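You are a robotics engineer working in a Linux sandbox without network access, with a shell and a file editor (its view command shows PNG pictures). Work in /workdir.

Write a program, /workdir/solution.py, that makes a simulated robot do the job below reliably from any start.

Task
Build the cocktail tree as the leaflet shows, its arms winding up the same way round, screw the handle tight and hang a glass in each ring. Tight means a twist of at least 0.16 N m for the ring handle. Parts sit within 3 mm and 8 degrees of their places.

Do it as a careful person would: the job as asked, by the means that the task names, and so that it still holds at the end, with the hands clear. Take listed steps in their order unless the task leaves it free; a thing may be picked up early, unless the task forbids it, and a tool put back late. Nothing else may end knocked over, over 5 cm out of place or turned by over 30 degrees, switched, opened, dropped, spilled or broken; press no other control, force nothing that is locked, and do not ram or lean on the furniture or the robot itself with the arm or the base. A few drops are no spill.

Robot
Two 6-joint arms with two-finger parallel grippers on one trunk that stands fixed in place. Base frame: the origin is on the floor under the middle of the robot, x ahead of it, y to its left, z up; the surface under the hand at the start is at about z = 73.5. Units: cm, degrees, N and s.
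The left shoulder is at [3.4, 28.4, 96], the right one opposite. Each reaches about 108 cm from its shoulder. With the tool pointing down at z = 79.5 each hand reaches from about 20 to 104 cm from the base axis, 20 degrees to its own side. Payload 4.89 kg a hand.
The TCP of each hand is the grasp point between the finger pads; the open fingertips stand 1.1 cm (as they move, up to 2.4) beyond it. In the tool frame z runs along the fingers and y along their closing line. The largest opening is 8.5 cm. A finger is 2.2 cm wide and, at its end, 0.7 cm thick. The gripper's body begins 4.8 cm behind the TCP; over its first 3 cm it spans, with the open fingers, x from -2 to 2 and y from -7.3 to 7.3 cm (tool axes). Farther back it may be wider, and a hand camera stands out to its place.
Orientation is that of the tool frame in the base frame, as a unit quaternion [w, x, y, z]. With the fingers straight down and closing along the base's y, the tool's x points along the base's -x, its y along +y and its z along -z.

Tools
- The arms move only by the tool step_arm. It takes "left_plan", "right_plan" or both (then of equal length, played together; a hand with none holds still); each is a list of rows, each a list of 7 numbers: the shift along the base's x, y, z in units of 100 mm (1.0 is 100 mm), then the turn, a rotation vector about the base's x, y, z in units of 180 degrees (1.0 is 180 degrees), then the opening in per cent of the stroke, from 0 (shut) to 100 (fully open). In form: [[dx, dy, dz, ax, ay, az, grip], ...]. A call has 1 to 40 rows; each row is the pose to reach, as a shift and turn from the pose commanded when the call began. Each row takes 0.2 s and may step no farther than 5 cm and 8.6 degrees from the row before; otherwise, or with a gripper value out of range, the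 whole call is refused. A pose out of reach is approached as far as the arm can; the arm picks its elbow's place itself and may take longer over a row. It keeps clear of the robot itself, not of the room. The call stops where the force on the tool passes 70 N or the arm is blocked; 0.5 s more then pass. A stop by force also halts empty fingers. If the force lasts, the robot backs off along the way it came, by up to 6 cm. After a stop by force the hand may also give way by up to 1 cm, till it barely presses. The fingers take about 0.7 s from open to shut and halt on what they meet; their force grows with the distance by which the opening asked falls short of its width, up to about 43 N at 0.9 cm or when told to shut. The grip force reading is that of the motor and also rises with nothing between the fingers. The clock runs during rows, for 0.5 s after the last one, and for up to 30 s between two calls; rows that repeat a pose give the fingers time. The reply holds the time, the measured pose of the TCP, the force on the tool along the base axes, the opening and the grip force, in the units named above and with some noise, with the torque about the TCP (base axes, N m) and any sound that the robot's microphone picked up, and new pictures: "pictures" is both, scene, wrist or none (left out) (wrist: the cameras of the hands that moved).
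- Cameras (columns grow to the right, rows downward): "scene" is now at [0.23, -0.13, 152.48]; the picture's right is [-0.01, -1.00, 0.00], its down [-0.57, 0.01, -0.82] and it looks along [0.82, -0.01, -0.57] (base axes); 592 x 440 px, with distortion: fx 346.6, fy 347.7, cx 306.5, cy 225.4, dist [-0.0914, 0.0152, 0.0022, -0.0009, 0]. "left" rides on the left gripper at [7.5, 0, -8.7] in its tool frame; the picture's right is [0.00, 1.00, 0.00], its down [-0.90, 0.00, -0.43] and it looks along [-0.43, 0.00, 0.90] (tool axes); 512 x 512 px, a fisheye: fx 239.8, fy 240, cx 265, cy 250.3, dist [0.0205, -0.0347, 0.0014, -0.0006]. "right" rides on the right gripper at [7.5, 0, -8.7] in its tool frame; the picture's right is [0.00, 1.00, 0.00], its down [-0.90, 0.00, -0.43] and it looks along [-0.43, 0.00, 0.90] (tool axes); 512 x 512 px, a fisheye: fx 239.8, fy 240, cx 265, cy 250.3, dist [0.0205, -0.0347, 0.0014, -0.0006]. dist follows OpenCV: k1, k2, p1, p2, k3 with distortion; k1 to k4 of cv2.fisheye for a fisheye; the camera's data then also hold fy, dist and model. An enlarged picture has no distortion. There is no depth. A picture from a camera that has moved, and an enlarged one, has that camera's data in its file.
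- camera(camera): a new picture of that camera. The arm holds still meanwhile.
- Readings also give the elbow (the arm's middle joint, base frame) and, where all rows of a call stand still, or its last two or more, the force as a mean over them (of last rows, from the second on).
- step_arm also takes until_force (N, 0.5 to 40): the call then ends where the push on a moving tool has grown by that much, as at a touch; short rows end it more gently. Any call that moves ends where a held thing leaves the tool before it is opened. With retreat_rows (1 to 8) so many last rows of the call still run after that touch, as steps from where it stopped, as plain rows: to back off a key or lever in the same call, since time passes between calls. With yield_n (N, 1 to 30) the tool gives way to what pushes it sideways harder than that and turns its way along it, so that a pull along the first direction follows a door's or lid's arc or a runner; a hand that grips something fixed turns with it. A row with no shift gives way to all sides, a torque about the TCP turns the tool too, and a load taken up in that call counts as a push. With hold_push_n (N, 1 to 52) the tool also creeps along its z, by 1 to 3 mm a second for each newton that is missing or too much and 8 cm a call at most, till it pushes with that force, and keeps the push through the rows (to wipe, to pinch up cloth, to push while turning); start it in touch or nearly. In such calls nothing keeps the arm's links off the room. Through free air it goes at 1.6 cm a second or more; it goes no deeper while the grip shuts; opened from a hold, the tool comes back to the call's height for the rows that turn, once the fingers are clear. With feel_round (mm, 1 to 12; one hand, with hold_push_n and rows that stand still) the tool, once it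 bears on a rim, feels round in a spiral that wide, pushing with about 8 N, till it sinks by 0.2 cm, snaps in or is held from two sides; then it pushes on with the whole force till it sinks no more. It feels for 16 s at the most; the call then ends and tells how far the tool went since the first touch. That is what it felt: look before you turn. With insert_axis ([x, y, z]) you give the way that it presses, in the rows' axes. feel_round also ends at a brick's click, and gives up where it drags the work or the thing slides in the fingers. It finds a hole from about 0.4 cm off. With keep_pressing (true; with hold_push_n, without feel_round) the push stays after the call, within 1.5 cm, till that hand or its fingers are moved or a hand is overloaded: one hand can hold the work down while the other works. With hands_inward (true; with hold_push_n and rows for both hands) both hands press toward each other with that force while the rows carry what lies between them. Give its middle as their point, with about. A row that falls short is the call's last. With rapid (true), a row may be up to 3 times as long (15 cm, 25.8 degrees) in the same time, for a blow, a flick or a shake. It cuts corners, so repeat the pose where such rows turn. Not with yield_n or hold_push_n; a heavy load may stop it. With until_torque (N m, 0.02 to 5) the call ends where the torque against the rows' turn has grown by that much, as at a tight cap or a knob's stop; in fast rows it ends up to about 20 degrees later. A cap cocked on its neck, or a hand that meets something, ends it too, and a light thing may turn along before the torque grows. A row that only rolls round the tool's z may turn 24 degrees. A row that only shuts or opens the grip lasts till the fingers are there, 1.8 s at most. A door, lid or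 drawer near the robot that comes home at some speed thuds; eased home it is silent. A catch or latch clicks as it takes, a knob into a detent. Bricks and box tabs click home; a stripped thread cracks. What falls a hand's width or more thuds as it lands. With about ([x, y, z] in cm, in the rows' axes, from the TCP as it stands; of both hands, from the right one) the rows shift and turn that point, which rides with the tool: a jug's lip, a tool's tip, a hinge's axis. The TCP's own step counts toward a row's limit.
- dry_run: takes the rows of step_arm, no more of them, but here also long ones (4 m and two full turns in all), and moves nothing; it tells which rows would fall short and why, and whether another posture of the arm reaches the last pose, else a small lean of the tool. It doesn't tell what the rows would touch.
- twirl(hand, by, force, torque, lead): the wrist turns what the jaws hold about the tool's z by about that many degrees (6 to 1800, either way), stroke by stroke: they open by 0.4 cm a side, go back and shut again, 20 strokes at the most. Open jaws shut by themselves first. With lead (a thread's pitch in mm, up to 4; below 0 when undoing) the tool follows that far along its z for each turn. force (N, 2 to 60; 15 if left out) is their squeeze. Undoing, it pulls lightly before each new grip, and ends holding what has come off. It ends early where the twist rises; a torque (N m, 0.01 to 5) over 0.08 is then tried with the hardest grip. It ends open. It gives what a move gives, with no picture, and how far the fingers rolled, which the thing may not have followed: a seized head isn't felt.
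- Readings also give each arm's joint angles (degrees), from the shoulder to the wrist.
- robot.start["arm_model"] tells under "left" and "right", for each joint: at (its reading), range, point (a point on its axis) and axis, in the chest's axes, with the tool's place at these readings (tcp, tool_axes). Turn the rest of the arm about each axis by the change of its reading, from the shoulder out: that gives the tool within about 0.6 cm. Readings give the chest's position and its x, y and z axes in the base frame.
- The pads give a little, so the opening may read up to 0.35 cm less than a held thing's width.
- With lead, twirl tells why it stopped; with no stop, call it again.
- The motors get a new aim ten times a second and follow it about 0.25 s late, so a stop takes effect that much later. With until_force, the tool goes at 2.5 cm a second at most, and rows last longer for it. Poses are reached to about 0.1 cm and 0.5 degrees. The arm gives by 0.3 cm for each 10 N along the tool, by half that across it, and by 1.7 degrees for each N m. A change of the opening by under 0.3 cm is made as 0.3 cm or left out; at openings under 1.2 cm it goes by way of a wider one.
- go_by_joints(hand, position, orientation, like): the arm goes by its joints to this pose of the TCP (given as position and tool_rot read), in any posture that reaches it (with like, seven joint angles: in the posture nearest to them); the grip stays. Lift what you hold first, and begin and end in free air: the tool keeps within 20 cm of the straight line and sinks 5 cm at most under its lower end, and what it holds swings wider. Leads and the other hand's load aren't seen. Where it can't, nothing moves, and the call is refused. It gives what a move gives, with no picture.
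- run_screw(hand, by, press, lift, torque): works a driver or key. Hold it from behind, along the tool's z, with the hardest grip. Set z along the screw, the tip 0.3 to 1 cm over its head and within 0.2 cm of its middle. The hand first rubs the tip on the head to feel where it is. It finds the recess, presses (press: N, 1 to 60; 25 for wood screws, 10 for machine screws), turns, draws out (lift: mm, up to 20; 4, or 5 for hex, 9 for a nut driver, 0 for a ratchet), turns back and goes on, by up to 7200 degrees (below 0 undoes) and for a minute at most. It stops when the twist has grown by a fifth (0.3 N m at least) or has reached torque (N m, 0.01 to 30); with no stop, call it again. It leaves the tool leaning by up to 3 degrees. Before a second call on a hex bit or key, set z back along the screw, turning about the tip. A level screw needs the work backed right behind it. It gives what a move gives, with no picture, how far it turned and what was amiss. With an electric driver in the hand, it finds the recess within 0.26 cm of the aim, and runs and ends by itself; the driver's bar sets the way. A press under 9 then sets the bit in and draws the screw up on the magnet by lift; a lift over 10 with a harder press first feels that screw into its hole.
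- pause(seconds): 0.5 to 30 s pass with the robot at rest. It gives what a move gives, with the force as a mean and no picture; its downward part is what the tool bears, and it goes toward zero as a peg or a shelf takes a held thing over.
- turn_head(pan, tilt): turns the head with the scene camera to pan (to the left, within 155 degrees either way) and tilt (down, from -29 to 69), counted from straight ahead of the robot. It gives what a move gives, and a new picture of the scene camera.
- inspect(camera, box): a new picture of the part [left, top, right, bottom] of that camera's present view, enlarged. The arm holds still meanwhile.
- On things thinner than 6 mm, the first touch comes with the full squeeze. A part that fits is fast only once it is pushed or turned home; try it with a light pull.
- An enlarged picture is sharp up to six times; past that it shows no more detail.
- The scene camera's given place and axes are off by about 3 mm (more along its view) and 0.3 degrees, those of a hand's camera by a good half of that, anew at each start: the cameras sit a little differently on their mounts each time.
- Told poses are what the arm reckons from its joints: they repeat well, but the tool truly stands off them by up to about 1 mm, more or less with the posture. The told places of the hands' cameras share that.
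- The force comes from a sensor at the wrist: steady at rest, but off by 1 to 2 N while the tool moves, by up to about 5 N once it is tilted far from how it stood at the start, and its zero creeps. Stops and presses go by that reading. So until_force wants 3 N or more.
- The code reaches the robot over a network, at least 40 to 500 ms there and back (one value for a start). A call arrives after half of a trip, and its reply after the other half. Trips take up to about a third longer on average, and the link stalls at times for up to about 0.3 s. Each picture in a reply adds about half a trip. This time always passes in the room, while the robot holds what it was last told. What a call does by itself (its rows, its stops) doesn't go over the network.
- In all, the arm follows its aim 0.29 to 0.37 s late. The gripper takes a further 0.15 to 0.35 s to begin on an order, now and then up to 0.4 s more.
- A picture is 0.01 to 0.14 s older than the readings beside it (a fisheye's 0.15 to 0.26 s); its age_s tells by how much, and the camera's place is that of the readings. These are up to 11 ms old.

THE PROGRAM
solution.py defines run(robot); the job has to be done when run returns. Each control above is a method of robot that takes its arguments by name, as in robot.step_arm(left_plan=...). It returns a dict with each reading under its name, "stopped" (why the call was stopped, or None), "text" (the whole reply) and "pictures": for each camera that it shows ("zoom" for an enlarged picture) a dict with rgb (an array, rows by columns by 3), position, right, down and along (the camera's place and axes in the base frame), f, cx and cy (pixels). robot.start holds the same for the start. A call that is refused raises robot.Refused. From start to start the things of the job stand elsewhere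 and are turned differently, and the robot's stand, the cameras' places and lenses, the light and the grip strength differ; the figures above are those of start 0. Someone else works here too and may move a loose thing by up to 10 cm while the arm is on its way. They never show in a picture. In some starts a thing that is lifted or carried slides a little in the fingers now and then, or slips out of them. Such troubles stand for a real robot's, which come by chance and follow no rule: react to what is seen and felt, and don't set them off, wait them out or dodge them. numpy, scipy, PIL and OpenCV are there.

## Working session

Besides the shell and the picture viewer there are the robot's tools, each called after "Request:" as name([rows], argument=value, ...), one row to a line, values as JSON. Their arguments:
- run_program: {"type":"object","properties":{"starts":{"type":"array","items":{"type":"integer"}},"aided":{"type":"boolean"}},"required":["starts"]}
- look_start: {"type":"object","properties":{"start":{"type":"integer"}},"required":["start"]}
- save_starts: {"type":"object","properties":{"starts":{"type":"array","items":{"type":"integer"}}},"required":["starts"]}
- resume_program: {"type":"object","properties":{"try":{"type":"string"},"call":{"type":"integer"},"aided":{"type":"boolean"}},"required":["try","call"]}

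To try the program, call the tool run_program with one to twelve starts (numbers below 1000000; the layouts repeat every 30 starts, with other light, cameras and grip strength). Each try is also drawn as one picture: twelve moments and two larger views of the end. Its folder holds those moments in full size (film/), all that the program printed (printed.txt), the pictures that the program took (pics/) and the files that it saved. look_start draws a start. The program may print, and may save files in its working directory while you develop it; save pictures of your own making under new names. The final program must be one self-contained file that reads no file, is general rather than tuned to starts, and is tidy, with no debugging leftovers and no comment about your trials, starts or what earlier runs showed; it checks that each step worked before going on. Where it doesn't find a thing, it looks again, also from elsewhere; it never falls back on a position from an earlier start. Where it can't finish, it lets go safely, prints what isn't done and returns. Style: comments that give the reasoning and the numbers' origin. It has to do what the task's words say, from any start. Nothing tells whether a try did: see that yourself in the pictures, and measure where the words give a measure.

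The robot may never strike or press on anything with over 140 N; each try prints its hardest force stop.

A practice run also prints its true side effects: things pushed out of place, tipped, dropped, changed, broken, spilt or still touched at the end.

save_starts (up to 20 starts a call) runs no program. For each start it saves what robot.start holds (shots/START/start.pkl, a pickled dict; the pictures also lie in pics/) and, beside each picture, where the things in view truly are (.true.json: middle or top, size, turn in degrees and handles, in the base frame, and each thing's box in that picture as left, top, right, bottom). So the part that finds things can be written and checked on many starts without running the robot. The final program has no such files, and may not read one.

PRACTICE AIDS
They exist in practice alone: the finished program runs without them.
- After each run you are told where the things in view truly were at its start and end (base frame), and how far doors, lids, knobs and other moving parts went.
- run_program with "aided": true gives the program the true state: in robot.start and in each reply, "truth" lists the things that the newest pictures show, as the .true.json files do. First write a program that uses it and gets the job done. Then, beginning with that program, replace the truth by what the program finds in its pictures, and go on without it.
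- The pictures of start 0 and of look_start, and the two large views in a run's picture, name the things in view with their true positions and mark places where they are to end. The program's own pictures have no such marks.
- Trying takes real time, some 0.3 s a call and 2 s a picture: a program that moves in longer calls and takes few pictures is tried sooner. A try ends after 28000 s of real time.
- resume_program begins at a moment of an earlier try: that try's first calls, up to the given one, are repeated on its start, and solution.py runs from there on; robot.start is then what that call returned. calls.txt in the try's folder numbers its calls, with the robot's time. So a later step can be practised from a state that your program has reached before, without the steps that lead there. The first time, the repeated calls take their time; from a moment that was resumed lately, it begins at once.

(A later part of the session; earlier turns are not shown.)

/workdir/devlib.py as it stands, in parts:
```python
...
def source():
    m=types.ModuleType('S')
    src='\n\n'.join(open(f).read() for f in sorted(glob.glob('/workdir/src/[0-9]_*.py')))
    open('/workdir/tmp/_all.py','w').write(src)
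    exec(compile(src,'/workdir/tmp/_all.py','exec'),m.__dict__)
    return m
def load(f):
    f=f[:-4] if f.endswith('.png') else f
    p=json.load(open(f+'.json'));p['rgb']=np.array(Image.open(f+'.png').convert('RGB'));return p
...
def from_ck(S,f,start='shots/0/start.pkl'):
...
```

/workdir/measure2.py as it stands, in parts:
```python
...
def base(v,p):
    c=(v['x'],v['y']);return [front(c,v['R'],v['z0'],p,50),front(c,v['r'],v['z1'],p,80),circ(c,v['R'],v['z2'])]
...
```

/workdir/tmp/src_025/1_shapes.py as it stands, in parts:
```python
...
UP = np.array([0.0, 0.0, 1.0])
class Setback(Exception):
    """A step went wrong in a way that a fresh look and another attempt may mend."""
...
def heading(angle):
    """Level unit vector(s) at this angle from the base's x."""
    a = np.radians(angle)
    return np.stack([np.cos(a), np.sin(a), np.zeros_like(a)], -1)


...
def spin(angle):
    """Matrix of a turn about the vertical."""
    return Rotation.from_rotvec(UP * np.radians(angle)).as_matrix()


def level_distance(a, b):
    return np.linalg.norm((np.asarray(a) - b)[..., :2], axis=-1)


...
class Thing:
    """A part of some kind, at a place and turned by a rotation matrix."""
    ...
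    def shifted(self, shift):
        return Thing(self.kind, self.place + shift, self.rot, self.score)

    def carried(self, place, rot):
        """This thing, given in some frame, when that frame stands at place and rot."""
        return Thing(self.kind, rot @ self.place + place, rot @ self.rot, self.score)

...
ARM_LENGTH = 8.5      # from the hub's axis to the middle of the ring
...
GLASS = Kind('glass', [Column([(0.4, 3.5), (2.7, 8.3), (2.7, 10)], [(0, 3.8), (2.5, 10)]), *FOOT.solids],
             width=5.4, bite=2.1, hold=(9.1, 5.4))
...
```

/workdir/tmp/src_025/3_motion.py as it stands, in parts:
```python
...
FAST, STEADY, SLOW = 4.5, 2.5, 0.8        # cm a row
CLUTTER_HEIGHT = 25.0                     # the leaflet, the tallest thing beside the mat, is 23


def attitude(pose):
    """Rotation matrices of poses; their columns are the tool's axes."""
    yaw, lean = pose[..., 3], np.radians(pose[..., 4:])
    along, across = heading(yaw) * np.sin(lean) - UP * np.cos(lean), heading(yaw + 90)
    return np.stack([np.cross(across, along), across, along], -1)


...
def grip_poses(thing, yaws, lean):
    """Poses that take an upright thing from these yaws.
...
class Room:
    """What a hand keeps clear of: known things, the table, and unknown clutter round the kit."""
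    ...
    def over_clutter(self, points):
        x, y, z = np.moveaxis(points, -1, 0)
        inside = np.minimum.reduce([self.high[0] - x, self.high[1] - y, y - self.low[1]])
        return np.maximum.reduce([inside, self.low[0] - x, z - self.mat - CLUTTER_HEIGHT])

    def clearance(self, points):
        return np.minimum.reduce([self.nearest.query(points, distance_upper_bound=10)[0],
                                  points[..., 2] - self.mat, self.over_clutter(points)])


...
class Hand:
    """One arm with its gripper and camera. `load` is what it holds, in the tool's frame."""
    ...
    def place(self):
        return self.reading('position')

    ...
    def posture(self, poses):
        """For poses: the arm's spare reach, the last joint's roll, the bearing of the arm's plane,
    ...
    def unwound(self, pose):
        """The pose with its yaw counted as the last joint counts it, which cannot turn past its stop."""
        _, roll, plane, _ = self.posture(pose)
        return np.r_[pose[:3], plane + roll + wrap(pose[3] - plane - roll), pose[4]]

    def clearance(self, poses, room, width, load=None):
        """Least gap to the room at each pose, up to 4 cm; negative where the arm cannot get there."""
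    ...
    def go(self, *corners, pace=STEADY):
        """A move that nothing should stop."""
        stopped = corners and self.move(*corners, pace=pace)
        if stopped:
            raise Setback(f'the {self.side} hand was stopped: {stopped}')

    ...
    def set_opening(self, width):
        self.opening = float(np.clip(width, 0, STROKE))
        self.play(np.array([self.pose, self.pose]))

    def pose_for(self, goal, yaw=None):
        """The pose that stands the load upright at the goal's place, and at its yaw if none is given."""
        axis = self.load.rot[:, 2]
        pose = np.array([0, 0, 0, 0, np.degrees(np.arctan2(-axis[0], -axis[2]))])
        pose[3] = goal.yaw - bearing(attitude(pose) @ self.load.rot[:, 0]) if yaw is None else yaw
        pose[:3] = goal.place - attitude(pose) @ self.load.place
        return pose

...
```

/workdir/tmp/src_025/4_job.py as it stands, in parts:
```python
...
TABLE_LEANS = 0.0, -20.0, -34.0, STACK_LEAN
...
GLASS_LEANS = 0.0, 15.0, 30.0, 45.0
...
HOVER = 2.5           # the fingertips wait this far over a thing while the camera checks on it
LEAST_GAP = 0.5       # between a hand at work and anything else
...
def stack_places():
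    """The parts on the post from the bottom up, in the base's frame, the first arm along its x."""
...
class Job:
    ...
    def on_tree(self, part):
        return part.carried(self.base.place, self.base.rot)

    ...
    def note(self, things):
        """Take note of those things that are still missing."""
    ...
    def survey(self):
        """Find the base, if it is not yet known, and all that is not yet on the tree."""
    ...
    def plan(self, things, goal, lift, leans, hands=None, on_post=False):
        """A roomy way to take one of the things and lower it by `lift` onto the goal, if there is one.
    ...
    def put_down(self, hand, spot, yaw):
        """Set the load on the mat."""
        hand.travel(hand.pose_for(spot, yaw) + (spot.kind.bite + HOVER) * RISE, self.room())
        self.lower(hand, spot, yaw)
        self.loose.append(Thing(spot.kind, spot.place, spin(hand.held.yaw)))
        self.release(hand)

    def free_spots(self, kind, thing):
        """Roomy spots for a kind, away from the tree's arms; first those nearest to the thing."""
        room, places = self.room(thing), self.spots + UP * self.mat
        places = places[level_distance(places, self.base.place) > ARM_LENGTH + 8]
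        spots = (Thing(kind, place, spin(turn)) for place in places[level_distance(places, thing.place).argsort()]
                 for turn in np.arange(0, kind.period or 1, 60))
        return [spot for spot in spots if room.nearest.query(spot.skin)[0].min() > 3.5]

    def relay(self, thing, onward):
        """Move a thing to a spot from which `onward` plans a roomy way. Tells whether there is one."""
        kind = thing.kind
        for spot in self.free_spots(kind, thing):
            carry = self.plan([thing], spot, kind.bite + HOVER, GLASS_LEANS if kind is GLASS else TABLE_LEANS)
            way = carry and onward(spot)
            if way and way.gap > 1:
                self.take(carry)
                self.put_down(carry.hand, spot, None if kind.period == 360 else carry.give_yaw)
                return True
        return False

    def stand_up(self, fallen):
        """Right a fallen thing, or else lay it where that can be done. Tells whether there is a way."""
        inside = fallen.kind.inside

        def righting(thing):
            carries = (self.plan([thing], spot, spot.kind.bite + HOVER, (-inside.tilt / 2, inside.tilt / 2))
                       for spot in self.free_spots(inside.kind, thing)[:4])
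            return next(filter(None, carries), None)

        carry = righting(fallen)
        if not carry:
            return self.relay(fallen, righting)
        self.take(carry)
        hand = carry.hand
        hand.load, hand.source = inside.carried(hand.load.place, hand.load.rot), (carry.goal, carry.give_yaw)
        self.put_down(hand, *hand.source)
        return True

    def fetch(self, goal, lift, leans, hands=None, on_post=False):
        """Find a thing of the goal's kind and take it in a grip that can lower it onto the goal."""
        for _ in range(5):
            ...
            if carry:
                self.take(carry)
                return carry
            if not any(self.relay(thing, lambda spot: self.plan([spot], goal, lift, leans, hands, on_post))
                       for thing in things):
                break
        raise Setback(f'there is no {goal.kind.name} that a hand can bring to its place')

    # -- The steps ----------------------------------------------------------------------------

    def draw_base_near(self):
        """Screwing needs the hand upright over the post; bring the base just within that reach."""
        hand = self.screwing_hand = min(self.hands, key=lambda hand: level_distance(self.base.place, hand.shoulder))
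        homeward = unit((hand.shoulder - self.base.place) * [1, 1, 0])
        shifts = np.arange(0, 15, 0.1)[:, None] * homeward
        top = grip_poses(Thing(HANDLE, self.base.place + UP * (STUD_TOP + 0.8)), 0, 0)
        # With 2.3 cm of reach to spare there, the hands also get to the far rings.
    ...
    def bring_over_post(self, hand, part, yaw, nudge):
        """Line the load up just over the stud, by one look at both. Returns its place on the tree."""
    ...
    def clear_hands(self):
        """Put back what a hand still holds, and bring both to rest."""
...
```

```bash
cd /workdir && cat > tmp/u1.py <<'E'
import sys,time
sys.path.insert(0,'/workdir')
from devlib import *
np.set_printoptions(precision=2,suppress=True,linewidth=200)
S=source()
J=from_ck(S,sys.argv[1])
print(J.area, len(J.spots))
f=[t for t in J.loose if isinstance(t.kind,S.Fallen)][0]
print(f.place,f.yaw,f.kind.width,f.kind.bite,f.kind.height,f.kind.inside.tilt, f.kind.inside.place)
room=J.room(f)
for hand in J.hands:
  for lean in (0,-20,-34,-42,-52,20,42):
    for y in (0,180):
        rises=np.linspace(0,f.kind.bite+S.HOVER,3)[:,None]*S.RISE
        p=S.grip_poses(f,f.yaw+y,lean)+rises
        print(hand.side,lean,y,hand.clearance(p,room,f.kind.width+S.JAW_GAP),hand.posture(p)[0][0].round(1),hand.posture(p)[1][0].round(0))
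t=time.time();sp=J.free_spots(f.kind,f);print(len(sp),time.time()-t)
sp2=J.free_spots(f.kind.inside.kind,f);print(len(sp2),[s.place[:2] for s in sp2[:6]])
E
python3 tmp/u1.py runs/026_start31/ck_291.pkl; python3 tmp/u1.py runs/026_start34/ck_201.pkl
```

```text
[[ 64.57 -35.31]
 [ 98.67  52.66]] 80
[ 83.59 -13.3   74.45] -108.54370736970216 5.400000000000001 3.757989546369429 5.521293501452557 84.60000000000001 [-9.06  0.    1.91]
left 0 0 [-9. -9. -9.] -2.9 -81.0
left 0 180 [-9. -9. -9.] -2.9 99.0
left -20 0 [-9. -9. -9.] -5.7 -75.0
left -20 180 [-9. -9. -9.] -0.7 94.0
left -34 0 [-9. -9. -9.] -7.9 -70.0
left -34 180 [-4.07 -9.   -9.  ] 0.4 90.0
left -42 0 [-9. -9. -9.] -9.3 -66.0
left -42 180 [-4.61 -3.68 -2.96] 0.9 88.0
left -52 0 [-9. -9. -9.] -11.2 -59.0
left -52 180 [-4.14 -4.69 -3.75] 1.1 84.0
left 20 0 [-9. -9. -9.] -0.7 -86.0
left 20 180 [-9. -9. -9.] -5.7 105.0
left 42 0 [-4.61 -3.68 -2.96] 0.9 -92.0
left 42 180 [-9. -9. -9.] -9.3 114.0
right 0 0 [-0.03  0.    1.27] 9.8 -120.0
right 0 180 [-0.03  0.    1.27] 9.8 60.0
right -20 0 [-4.7  -1.57  1.26] 14.9 -115.0
right -20 180 [0.07 0.   1.26] 4.0 54.0
right -34 0 [-8.17 -5.04 -1.91] 17.8 -114.0
right -34 180 [-9. -9. -9.] -0.3 48.0
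right -42 0 [-8.99 -7.59 -4.46] 19.1 -114.0
right -42 180 [-9. -9. -9.] -2.9 43.0
right -52 0 [-7.83 -7.83 -7.83] 20.2 -114.0
right -52 180 [-9. -9. -9.] -6.2 36.0
right 20 0 [0.07 0.   1.26] 4.0 -126.0
right 20 180 [-4.7  -1.57  1.26] 14.9 65.0
right 42 0 [-9. -9. -9.] -2.9 -137.0
right 42 180 [-8.99 -7.59 -4.46] 19.1 66.0
174 0.05427050590515137
32 [array([ 81.76, -13.27]), array([ 81.76, -18.14]), array([81.76, -8.41]), array([86.52, -8.41]), array([ 77.  , -13.27]), array([77.  , -8.41])]
[[ 55.36 -42.84]
 [ 99.2   53.15]] 80
[ 69.99 -28.08  74.4 ] 45.71573671650499 5.400000000000001 3.757989546369429 5.521293501452557 84.60000000000001 [-9.06  0.    1.91]
left 0 0 [-9. -9. -9.] -2.5 85.0
left 0 180 [-9. -9. -9.] -2.5 -95.0
left -20 0 [-9. -9. -9.] -2.4 80.0
left -20 180 [-9. -9. -9.] -3.3 -90.0
left -34 0 [-9. -9. -9.] -2.7 74.0
left -34 180 [-9. -9. -9.] -4.1 -86.0
left -42 0 [-9. -9. -9.] -3.1 70.0
left -42 180 [-9. -9. -9.] -4.7 -83.0
left -52 0 [-9. -9. -9.] -3.8 64.0
left -52 180 [-9. -9. -9.] -5.6 -78.0
left 20 0 [-9. -9. -9.] -3.3 90.0
left 20 180 [-9. -9. -9.] -2.4 -100.0
left 42 0 [-9. -9. -9.] -4.7 97.0
left 42 180 [-9. -9. -9.] -3.1 -110.0
right 0 0 [-2.03  1.1   4.  ] 27.2 45.0
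right 0 180 [-2.03  1.1   4.  ] 27.2 -135.0
right -20 0 [-0.48  1.98  3.61] 19.5 39.0
right -20 180 [-2.98 -2.33  0.8 ] 34.2 -131.0
right -34 0 [0.   0.66 2.97] 14.0 33.0
right -34 180 [-1.27 -0.36 -0.14] 38.2 -129.0
right -42 0 [0.   0.07 2.36] 10.7 29.0
right -42 180 [-3.61 -2.74 -1.98] 40.0 -130.0
right -52 0 [-0.59  0.    1.46] 6.7 23.0
right -52 180 [-4.55 -4.55 -4.55] 41.2 -131.0
right 20 0 [-2.98 -2.33  0.8 ] 34.2 49.0
right 20 180 [-0.48  1.26  3.61] 19.5 -141.0
right 42 0 [-3.61 -2.74 -1.98] 40.0 50.0
right 42 180 [0. 0. 0.] 10.7 -151.0
92 0.049582481384277344
21 [array([ 72.35, -28.35]), array([ 72.35, -23.43]), array([ 72.35, -18.51]), array([ 72.35, -13.59]), array([82.06, -8.68]), array([91.77, -3.76])]
```

```bash
cd /workdir && ls shots | tr '\n' ' '; ls shots/3 shots/3/pics; python3 - <<'E'
import cv2,glob,numpy as np,json
ims=[]
for s in range(30):
    f=glob.glob(f'/workdir/shots/{s}/pics/*scene.png')
    if not f: continue
    im=cv2.imread(f[0]);p=json.load(open(f[0][:-4]+'.json'))
    R=np.array([p['right'],p['down'],p['along']]);l=R@(np.array([82,8,78])-p['position'])
    u=int(p['cx']+p['f']*l[0]/l[2]);v=int(p['cy']+p['f']*l[1]/l[2])
    im=cv2.copyMakeBorder(im,200,200,200,200,0)
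    ims.append(im[v+200-85:v+200+75,u+200-155:u+200+155])
while len(ims)%5: ims.append(ims[0]*0)
cv2.imwrite('/workdir/tmp/m.png',np.vstack([np.hstack(ims[i:i+5]) for i in range(0,len(ims),5)]))
E
```

```text
0 1 10 11 12 13 14 15 16 17 18 19 2 20 21 22 23 24 25 26 27 28 29 3 4 5 6 7 8 9 shots/3:
pics
start.pkl

shots/3/pics:
000_left.json
000_left.png
000_left.true.json
000_right.json
000_right.png
000_right.true.json
000_scene.json
000_scene.png
000_scene.true.json
```

View /workdir/tmp/m.png

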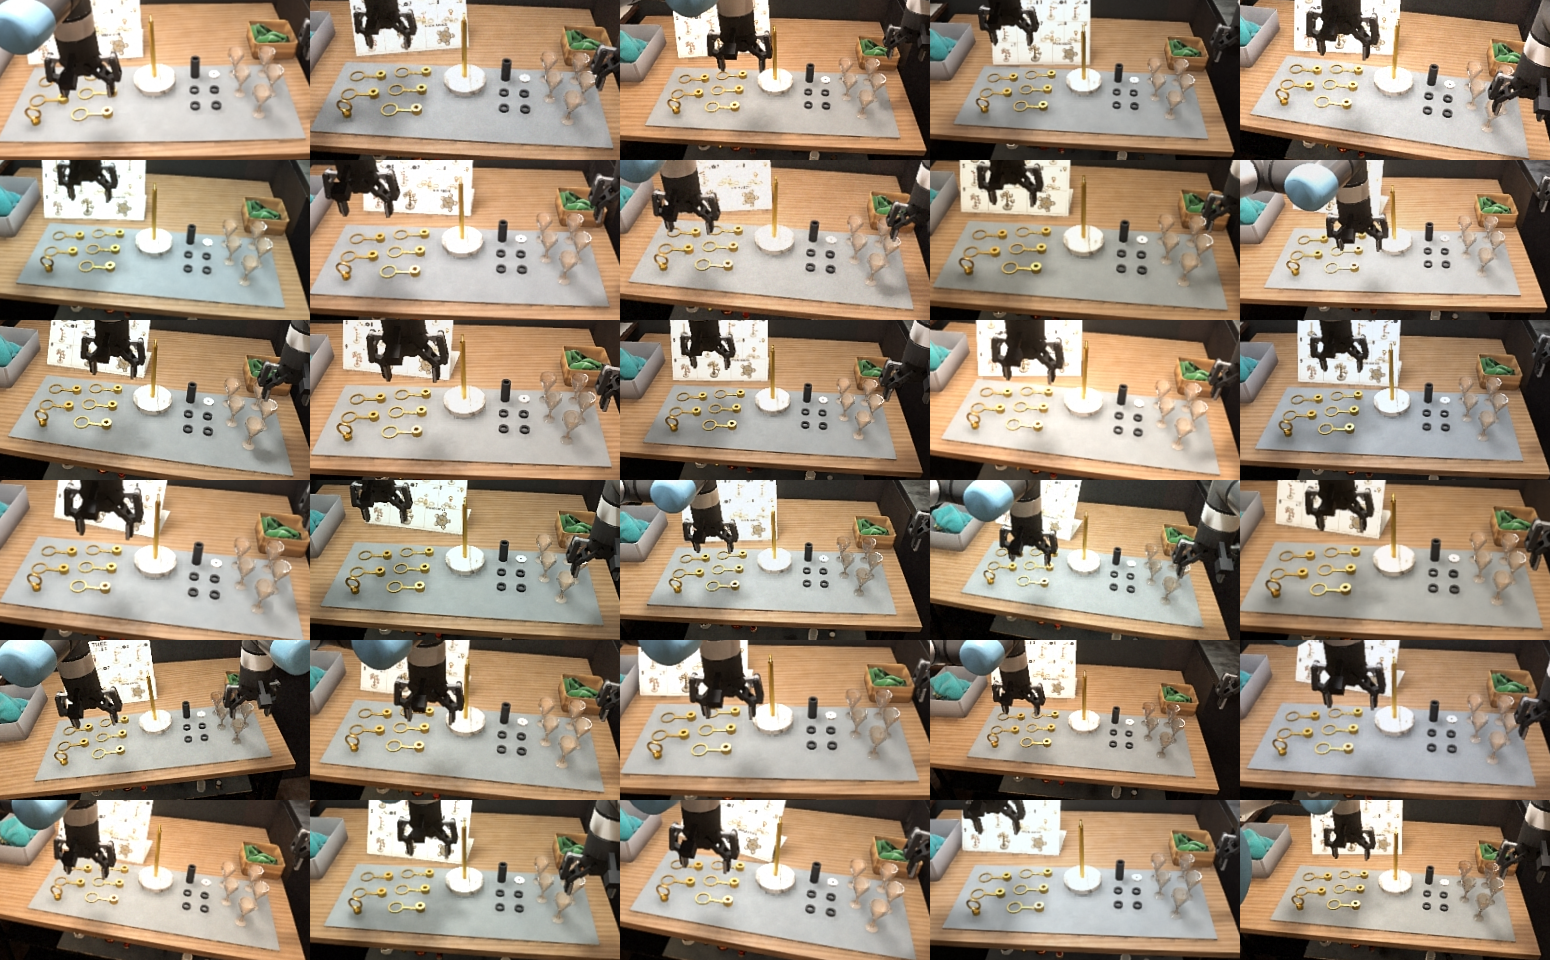

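```bash
cd /workdir && ls runs/026_start34/pics | head -12; python3 - <<'E'
import cv2,glob,numpy as np,json
f=sorted(glob.glob('/workdir/runs/025_start35/pics/*scene.png'))
print(f)
f=f[-1]
im=cv2.imread(f);p=json.load(open(f[:-4]+'.json'))
R=np.array([p['right'],p['down'],p['along']]);K=np.array([[p['f'],0,p['cx']],[0,p.get('fy',p['f']),p['cy']],[0,0,1]])
z=2.5
im=cv2.resize(im,None,fx=z,fy=z,interpolation=cv2.INTER_CUBIC)
def pr(P):
    l=(np.array(P,float)-p['position'])@R.T
    return (cv2.projectPoints(l.reshape(-1,3),np.zeros(3),np.zeros(3),K,np.array(p['dist']))[0].reshape(-1,2)+.5)*z
for x in range(50,131,10):
    for y in range(-80,81,10):
        u=pr([x,y,73.5])[0];cv2.circle(im,(int(u[0]),int(u[1])),2,(0,0,255),-1)
        if x==50 or y==-80: cv2.putText(im,'%d'%(y if x==50 else x),(int(u[0])-10,int(u[1])+16),0,.45,(0,255,255),1)
cv2.imwrite('/workdir/tmp/m.png',im[200:800,150:1400])
E
```

```text
000_left.json
000_left.png
000_right.json
000_right.png
000_scene.json
000_scene.png
004_scene.json
004_scene.png
005_zoom.json
005_zoom.png
006_zoom.json
006_zoom.png
['/workdir/runs/025_start35/pics/000_scene.png', '/workdir/runs/025_start35/pics/004_scene.png']
```

View /workdir/tmp/m.png

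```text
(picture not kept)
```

```bash
cd /workdir && python3 - <<'E'
import re
p='src/3_motion.py';s=open(p).read()
s=s.replace("""CLUTTER_HEIGHT = 25.0                     # the leaflet, the tallest thing beside the mat, is 23
""","""# Allowed for clutter round the kit. Behind it stands the leaflet, 23 high; beside it a tray, 10 high.
CLUTTER_BEHIND, CLUTTER_BESIDE = 25.0, 13.0
""")
s=s.replace("""        inside = np.minimum.reduce([self.high[0] - x, self.high[1] - y, y - self.low[1]])
        return np.maximum.reduce([inside, self.low[0] - x, z - self.mat - CLUTTER_HEIGHT])
""","""        behind = np.maximum(self.high[0] - x, z - self.mat - CLUTTER_BEHIND)
        beside = np.maximum(np.minimum(self.high[1] - y, y - self.low[1]), z - self.mat - CLUTTER_BESIDE)
        return np.minimum(behind, beside)
""")
open(p,'w').write(s)
p='src/4_job.py';s=open(p).read()
a=s.index("    def free_spots(self");b=s.index("    # -- The steps ---")
s=s[:a]+'''    def free_spots(self, kind, thing):
        """Roomy spots for a kind, away from the tree's arms; first those nearest to the thing."""
        room, places = self.room(thing), self.spots + UP * self.mat
        places = places[level_distance(places, self.base.place) > ARM_LENGTH + 8]
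        spots = (Thing(kind, place, spin(turn)) for place in places[level_distance(places, thing.place).argsort()]
                 for turn in np.arange(0, kind.period or 1, 60))
        return [spot for spot in spots if room.nearest.query(spot.skin)[0].min() > 3.5]

    def relay(self, thing, suits):
        """Move a thing to a free spot that `suits` accepts. Tells whether there is one."""
        kind = thing.kind
        lift, leans = kind.bite + HOVER, GLASS_LEANS if kind is GLASS else TABLE_LEANS
        if not self.plan([thing], thing, lift, leans):
            return False
        for spot in self.free_spots(kind, thing):
            carry = suits(spot) and self.plan([thing], spot, lift, leans)
            if carry:
                self.take(carry)
                self.put_down(carry.hand, spot, None if kind.period == 360 else carry.give_yaw)
                return True
        return False

    def stand_up(self, fallen):
        """Right a fallen thing, or else lay it where that can be done. Tells whether there is a way."""
        inside = fallen.kind.inside

        def righting(thing, least_gap=1.0):
            carries = (self.plan([thing], spot, spot.kind.bite + HOVER, (-inside.tilt / 2, inside.tilt / 2))
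                       for spot in self.free_spots(inside.kind, thing)[:4])
            return next((carry for carry in carries if carry and carry.gap >= least_gap), None)

        carry = righting(fallen, LEAST_GAP)
        if not carry:
            return self.relay(fallen, righting)
        self.take(carry)
        hand = carry.hand
        hand.load, hand.source = inside.carried(hand.load.place, hand.load.rot), (carry.goal, carry.give_yaw)
        self.put_down(hand, *hand.source)
        return True

    def make_room(self, thing):
        """Move the nearest neighbour that can be moved away from a thing. Tells whether there is one."""
        def distance(other):
            return Room([thing], self.mat, self.area).nearest.query(other.skin)[0].min()

        # The open hand is 15 cm across.
        return any(self.relay(other, lambda spot: distance(spot) > 15)
                   for other in sorted(self.loose, key=distance) if other is not thing and distance(other) < 15)

    def fetch(self, goal, lift, leans, hands=None, on_post=False):
        """Find a thing of the goal's kind and take it in a grip that can lower it onto the goal."""
        def suits(spot):
            carry = self.plan([spot], goal, lift, leans, hands, on_post)
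            return carry and carry.gap > 1

        for _ in range(8):
            self.clear_hands()
            self.survey()
            things = [thing for thing in self.loose if thing.kind.standing is goal.kind]
            upright = [thing for thing in things if thing.kind is goal.kind]
            carry = self.plan(upright, goal, lift, leans, hands, on_post)
            if carry:
                self.take(carry)
                return carry
            # What has fallen or been pushed into a corner comes last, when there is most room.
            if not (any(self.relay(thing, suits) if thing in upright else self.stand_up(thing) for thing in things)
                    or any(map(self.make_room, things))):
                break
        raise Setback(f'there is no {goal.kind.name} that a hand can bring to its place')

'''+s[b:]
open(p,'w').write(s)
E
cat > tmp/mock.py <<'E'
"""Mock run of the job with perfect perception: checks plans (and routes) after a push."""
import sys,time
sys.path.insert(0,'/workdir')
from devlib import *
from scipy.spatial.transform import Rotation
np.set_printoptions(precision=1,suppress=True,linewidth=200)
S=source()
ROUTES=True
def setpose(h,p):
    h.pose=np.array(p);h.reply=dict(h.reply);h.reply[h.side+'_position']=p[:3].copy()
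    h.reply[h.side+'_tool_rot']=np.roll(Rotation.from_matrix(S.attitude(h.pose)).as_quat(),1)
def play(h,poses,**o):
    sp,roll,_,_=h.posture(poses)
    if sp.min()<0 or abs(roll).max()>174: LOG.append('UNREACH %s %s'%(h.side,poses[sp.argmin()]))
    setpose(h,poses[-1])
S.Hand.play=play
S.Hand.grips=property(lambda h:True)
_route=S.Hand.route
def route(h,goal,room):
    if not ROUTES: setpose(h,h.unwound(goal));return []
    t=time.time();r=_route(h,goal,room)
    if time.time()-t>8: LOG.append('slowroute %.0f'%(time.time()-t))
    return r
S.Hand.route=route
S.Hand.measure=lambda h,t,*a,**k:(S.Thing(t.kind,t.place,t.rot,.8),None)
for n in ('survey','check_load','find_post','find_tree'): setattr(S.Job,n,lambda *a,**k:None)
S.Job.confirm=lambda J,h,t:t
def lower(J,h,goal,yaw=None,force=0): h.go(h.pose_for(goal,yaw));return 0
S.Job.lower=lower
def start_handle(J):
    part=S.Thing(S.HANDLE,S.UP*S.STACK_TOP)
    h=J.fetch(J.on_tree(part),S.STUD_TOP+.7-S.STACK_TOP,[0],[J.screwing_hand],True).hand
    yaw=h.posture(S.grip_poses(J.on_tree(part),0,0))[2]+160
    J.bring_over_post(h,part,yaw,np.zeros(3));lower(J,h,J.on_tree(part),yaw);J.built.append(part);h.load=None;h.set_opening(S.RING_CLEARED)
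S.Job.start_handle=start_handle
_take=S.Job.take
def take(J,c):
    LOG.append('%s:%s(%.0f,%.0f)%s l%.0f g%.1f'%(c.hand.side[0],c.thing.kind.name.split()[-1][:3]+'F'*isinstance(c.thing.kind,S.Fallen),*c.thing.place[:2],'' if S.level_distance(c.goal.place,J.base.place)<10 else '>(%.0f,%.0f)%s'%(*c.goal.place[:2],'F'*isinstance(c.goal.kind,S.Fallen)),c.lean,c.gap));_take(J,c)
S.Job.take=take
LOG=[]
def steps(J):
    parts=S.stack_places()
    st=[(J.thread,p) for p in parts]+[(J.start_handle,)]+[(J.hang_glass,p) for p in parts if p.kind is S.ARM]
    return st[len(J.built):]
def load_job(ck):
    J=from_ck(S,ck)
    for h in J.hands: h.load=None;setpose(h,h.rest)
    return J
def finish(J,until=None):
    del LOG[:]
    for st in steps(J):
        try: st[0](*st[1:])
        except S.Setback as e: return 'FAIL %s'%e
        if until and until(J): break
    return 'ok'
def push(J,thing,direction,dist,fall):
    """returns the moved thing or None if it collides / leaves the table"""
    d=S.heading(float(direction))
    if fall:
        kind=[k for k in S.FALLEN if k.standing is thing.kind][0]
        new=S.Thing(kind,thing.place,S.spin(direction+180.))
        new=new.shifted((thing.place+dist*d-new.middle)*[1,1,0])
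    else: new=thing.shifted(dist*d)
    sk=new.skin
    if sk[:,0].min()<60 or sk[:,0].max()>101 or sk[:,1].min()<-40 or sk[:,1].max()>55: return None
    room=J.room(thing)
    for s in np.linspace(.3,1,5):
        if room.nearest.query(thing.shifted(s*dist*d).skin)[0].min()<.6: return None
    if room.nearest.query(sk)[0].min()<.6: return None
    J.loose.remove(thing);J.note([new])
    return new if new in J.loose else None
E
cat > tmp/m1.py <<'E'
import sys;sys.path.insert(0,'/workdir/tmp')
import mock;from mock import *
half=int(sys.argv[1])
glasses=[t for t in load_job('runs/025_start35/ck_354.pkl').loose]
n=0
for g in glasses:
  for d in range(0,360,30):
    n+=1
    if n%2!=half: continue
    J=load_job('runs/025_start35/ck_425.pkl');J.loose=[g]
    new=push(J,g,d,9.5,True)
    if not new: continue
    t=time.time();r=finish(J)
    print(g.place[:2],d,r,' | '.join(LOG),'%.0fs'%(time.time()-t),flush=True)
E
export OMP_NUM_THREADS=1 OPENBLAS_NUM_THREADS=1; (timeout 550 python3 tmp/m1.py 0 > tmp/m1_0.txt 2>&1 & timeout 550 python3 tmp/m1.py 1 > tmp/m1_1.txt 2>&1; wait); cat tmp/m1_0.txt tmp/m1_1.txt
```

```text
[ 91.2 -18.3] 90 FAIL there is no glass that a hand can bring to its place r:glaF(91,-13)>(92,-13) l42 g2.4 0s
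[ 91.2 -18.3] 150 FAIL there is no glass that a hand can bring to its place r:glaF(86,-16)>(78,-13)F l0 g3.0 | r:glaF(78,-13)>(78,-13) l42 g1.5 13s
[ 91.2 -18.3] 210 FAIL there is no glass that a hand can bring to its place r:glaF(86,-21)>(83,-18)F l0 g3.0 | r:glaF(83,-18)>(83,-18) l42 g2.0 3s
[ 91.2 -18.3] 270 FAIL there is no glass that a hand can bring to its place r:glaF(91,-24)>(87,-22)F l0 g2.3 | r:glaF(87,-22)>(87,-22) l42 g3.0 2s
[ 72.4 -23.4] 30 FAIL there is no glass that a hand can bring to its place l:glaF(77,-21)>(78,-22) l-42 g1.9 0s
[ 72.4 -23.4] 90 FAIL there is no glass that a hand can bring to its place r:glaF(72,-18)>(73,-18) l42 g0.9 0s
[ 72.4 -23.4] 270 FAIL there is no glass that a hand can bring to its place r:glaF(72,-29)>(73,-27) l-42 g3.0 0s
[ 72.4 -23.4] 330 FAIL there is no glass that a hand can bring to its place l:glaF(77,-26)>(78,-27) l42 g3.0 0s
[ 81.5 -18.8] 30 FAIL there is no glass that a hand can bring to its place r:glaF(86,-16)>(83,-13)F l0 g3.0 | l:glaF(83,-13)>(83,-13) l42 g2.2 4s
[ 81.5 -18.8] 90 FAIL there is no glass that a hand can bring to its place r:glaF(82,-13)>(83,-13) l-42 g3.0 0s
[ 81.5 -18.8] 150 FAIL there is no glass that a hand can bring to its place r:glaF(77,-16)>(78,-18) l-42 g1.6 0s
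[ 81.5 -18.8] 210 FAIL there is no glass that a hand can bring to its place r:glaF(77,-22)>(73,-18)F l0 g3.0 | r:glaF(73,-18)>(73,-18) l42 g3.0 4s
[ 81.5 -18.8] 270 FAIL there is no glass that a hand can bring to its place r:glaF(82,-24)>(83,-22) l42 g3.0 0s
[ 81.5 -18.8] 330 FAIL there is no glass that a hand can bring to its place r:glaF(86,-22)>(87,-22) l42 g0.7 0s
[ 91.1 -28.3] 90 FAIL there is no glass that a hand can bring to its place r:glaF(91,-23)>(83,-22)F l0 g2.4 | r:glaF(83,-22)>(83,-22) l42 g3.0 4s
[ 91.1 -28.3] 150 FAIL there is no glass that a hand can bring to its place r:glaF(86,-26)>(87,-27)F l0 g2.7 | r:glaF(87,-27)>(87,-27) l-42 g1.2 1s
[ 91.1 -28.3] 210 FAIL there is no glass that a hand can bring to its place r:glaF(86,-31)>(83,-27)F l0 g3.0 | r:glaF(83,-27)>(83,-27) l42 g3.0 1s
[ 81.6 -29. ] 30 FAIL there is no glass that a hand can bring to its place r:glaF(86,-26)>(83,-22)F l0 g2.5 | r:glaF(83,-22)>(83,-22) l42 g3.0 2s
[ 81.6 -29. ] 90 FAIL there is no glass that a hand can bring to its place r:glaF(82,-23)>(78,-22)F l-20 g3.0 | l:glaF(78,-22)>(78,-22) l-42 g3.0 2s
[ 81.6 -29. ] 150 FAIL there is no glass that a hand can bring to its place r:glaF(77,-26)>(78,-22)F l-20 g3.0 | r:glaF(78,-22)>(78,-22) l42 g3.0 2s
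[ 81.6 -29. ] 210 FAIL there is no glass that a hand can bring to its place r:glaF(77,-32)>(78,-27) l42 g1.6 0s
[ 81.6 -29. ] 330 FAIL there is no glass that a hand can bring to its place r:glaF(86,-32)>(87,-27) l42 g0.6 | UNREACH right [ 89.5 -32.1  89.  -66.  -42.3] 0s
[ 91.2 -18.3] 60 FAIL there is no glass that a hand can bring to its place r:glaF(94,-14)>(87,-22)F l-20 g3.0 | r:glaF(87,-22)>(87,-22) l42 g3.0 7s
[ 91.2 -18.3] 120 FAIL there is no glass that a hand can bring to its place r:glaF(88,-14)>(83,-13)F l0 g3.0 | l:glaF(83,-13)>(83,-13) l42 g2.2 5s
[ 91.2 -18.3] 180 FAIL there is no glass that a hand can bring to its place r:glaF(86,-18)>(78,-13)F l0 g3.0 | r:glaF(78,-13)>(78,-13) l42 g1.5 11s
[ 91.2 -18.3] 240 FAIL there is no glass that a hand can bring to its place r:glaF(89,-23)>(87,-22)F l0 g3.0 | r:glaF(87,-22)>(87,-22) l42 g3.0 1s
[ 91.2 -18.3] 300 FAIL there is no glass that a hand can bring to its place r:glaF(94,-23)>(92,-22) l42 g3.0 0s
[ 72.4 -23.4] 0 FAIL there is no glass that a hand can bring to its place l:glaF(78,-23)>(78,-22) l-42 g3.0 0s
[ 72.4 -23.4] 60 FAIL there is no glass that a hand can bring to its place r:glaF(75,-19)>(73,-18)F l0 g3.0 | r:glaF(73,-18)>(73,-18) l-42 g2.4 0s
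[ 72.4 -23.4] 120 FAIL there is no glass that a hand can bring to its place r:glaF(70,-19)>(73,-18) l-42 g1.0 0s
[ 72.4 -23.4] 240 FAIL there is no glass that a hand can bring to its place r:glaF(70,-28)>(73,-27) l-42 g3.0 0s
[ 72.4 -23.4] 300 FAIL there is no glass that a hand can bring to its place r:glaF(75,-28)>(73,-27) l42 g3.0 0s
[ 81.5 -18.8] 0 FAIL there is no glass that a hand can bring to its place l:glaF(87,-19)>(87,-18) l-42 g1.6 0s
[ 81.5 -18.8] 60 FAIL there is no glass that a hand can bring to its place r:glaF(84,-14)>(83,-13)F l0 g3.0 | l:glaF(83,-13)>(83,-13) l42 g2.2 1s
[ 81.5 -18.8] 120 FAIL there is no glass that a hand can bring to its place r:glaF(79,-14)>(78,-13) l-42 g3.0 0s
[ 81.5 -18.8] 180 FAIL there is no glass that a hand can bring to its place r:glaF(76,-19)>(83,-18)F l0 g3.0 | r:glaF(83,-18)>(83,-18) l-42 g1.0 6s
[ 81.5 -18.8] 240 FAIL there is no glass that a hand can bring to its place r:glaF(79,-24)>(78,-22) l-42 g3.0 0s
[ 81.5 -18.8] 300 FAIL there is no glass that a hand can bring to its place r:glaF(84,-24)>(83,-22) l42 g3.0 0s
[ 91.1 -28.3] 60 FAIL there is no glass that a hand can bring to its place r:glaF(94,-24)>(83,-22)F l0 g2.8 | r:glaF(83,-22)>(83,-22) l42 g3.0 4s
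[ 91.1 -28.3] 120 FAIL there is no glass that a hand can bring to its place r:glaF(88,-24)>(83,-22)F l0 g2.6 | l:glaF(83,-22)>(83,-22) l-42 g3.0 3s
[ 91.1 -28.3] 180 FAIL there is no glass that a hand can bring to its place r:glaF(86,-28)>(83,-22)F l0 g2.3 | r:glaF(83,-22)>(83,-22) l42 g3.0 3s
[ 81.6 -29. ] 0 FAIL there is no glass that a hand can bring to its place r:glaF(87,-29)>(87,-27)F l0 g2.4 | r:glaF(87,-27)>(87,-27) l-42 g3.0 1s
[ 81.6 -29. ] 60 FAIL there is no glass that a hand can bring to its place r:glaF(84,-24)>(83,-22)F l-20 g2.6 | l:glaF(83,-22)>(83,-22) l-42 g3.0 1s
[ 81.6 -29. ] 120 FAIL there is no glass that a hand can bring to its place r:glaF(79,-24)>(78,-22)F l0 g3.0 | r:glaF(78,-22)>(78,-22) l42 g3.0 1s
[ 81.6 -29. ] 180 FAIL there is no glass that a hand can bring to its place r:glaF(76,-29)>(78,-22)F l0 g2.3 | r:glaF(78,-22)>(78,-22) l-42 g3.0 3s
```

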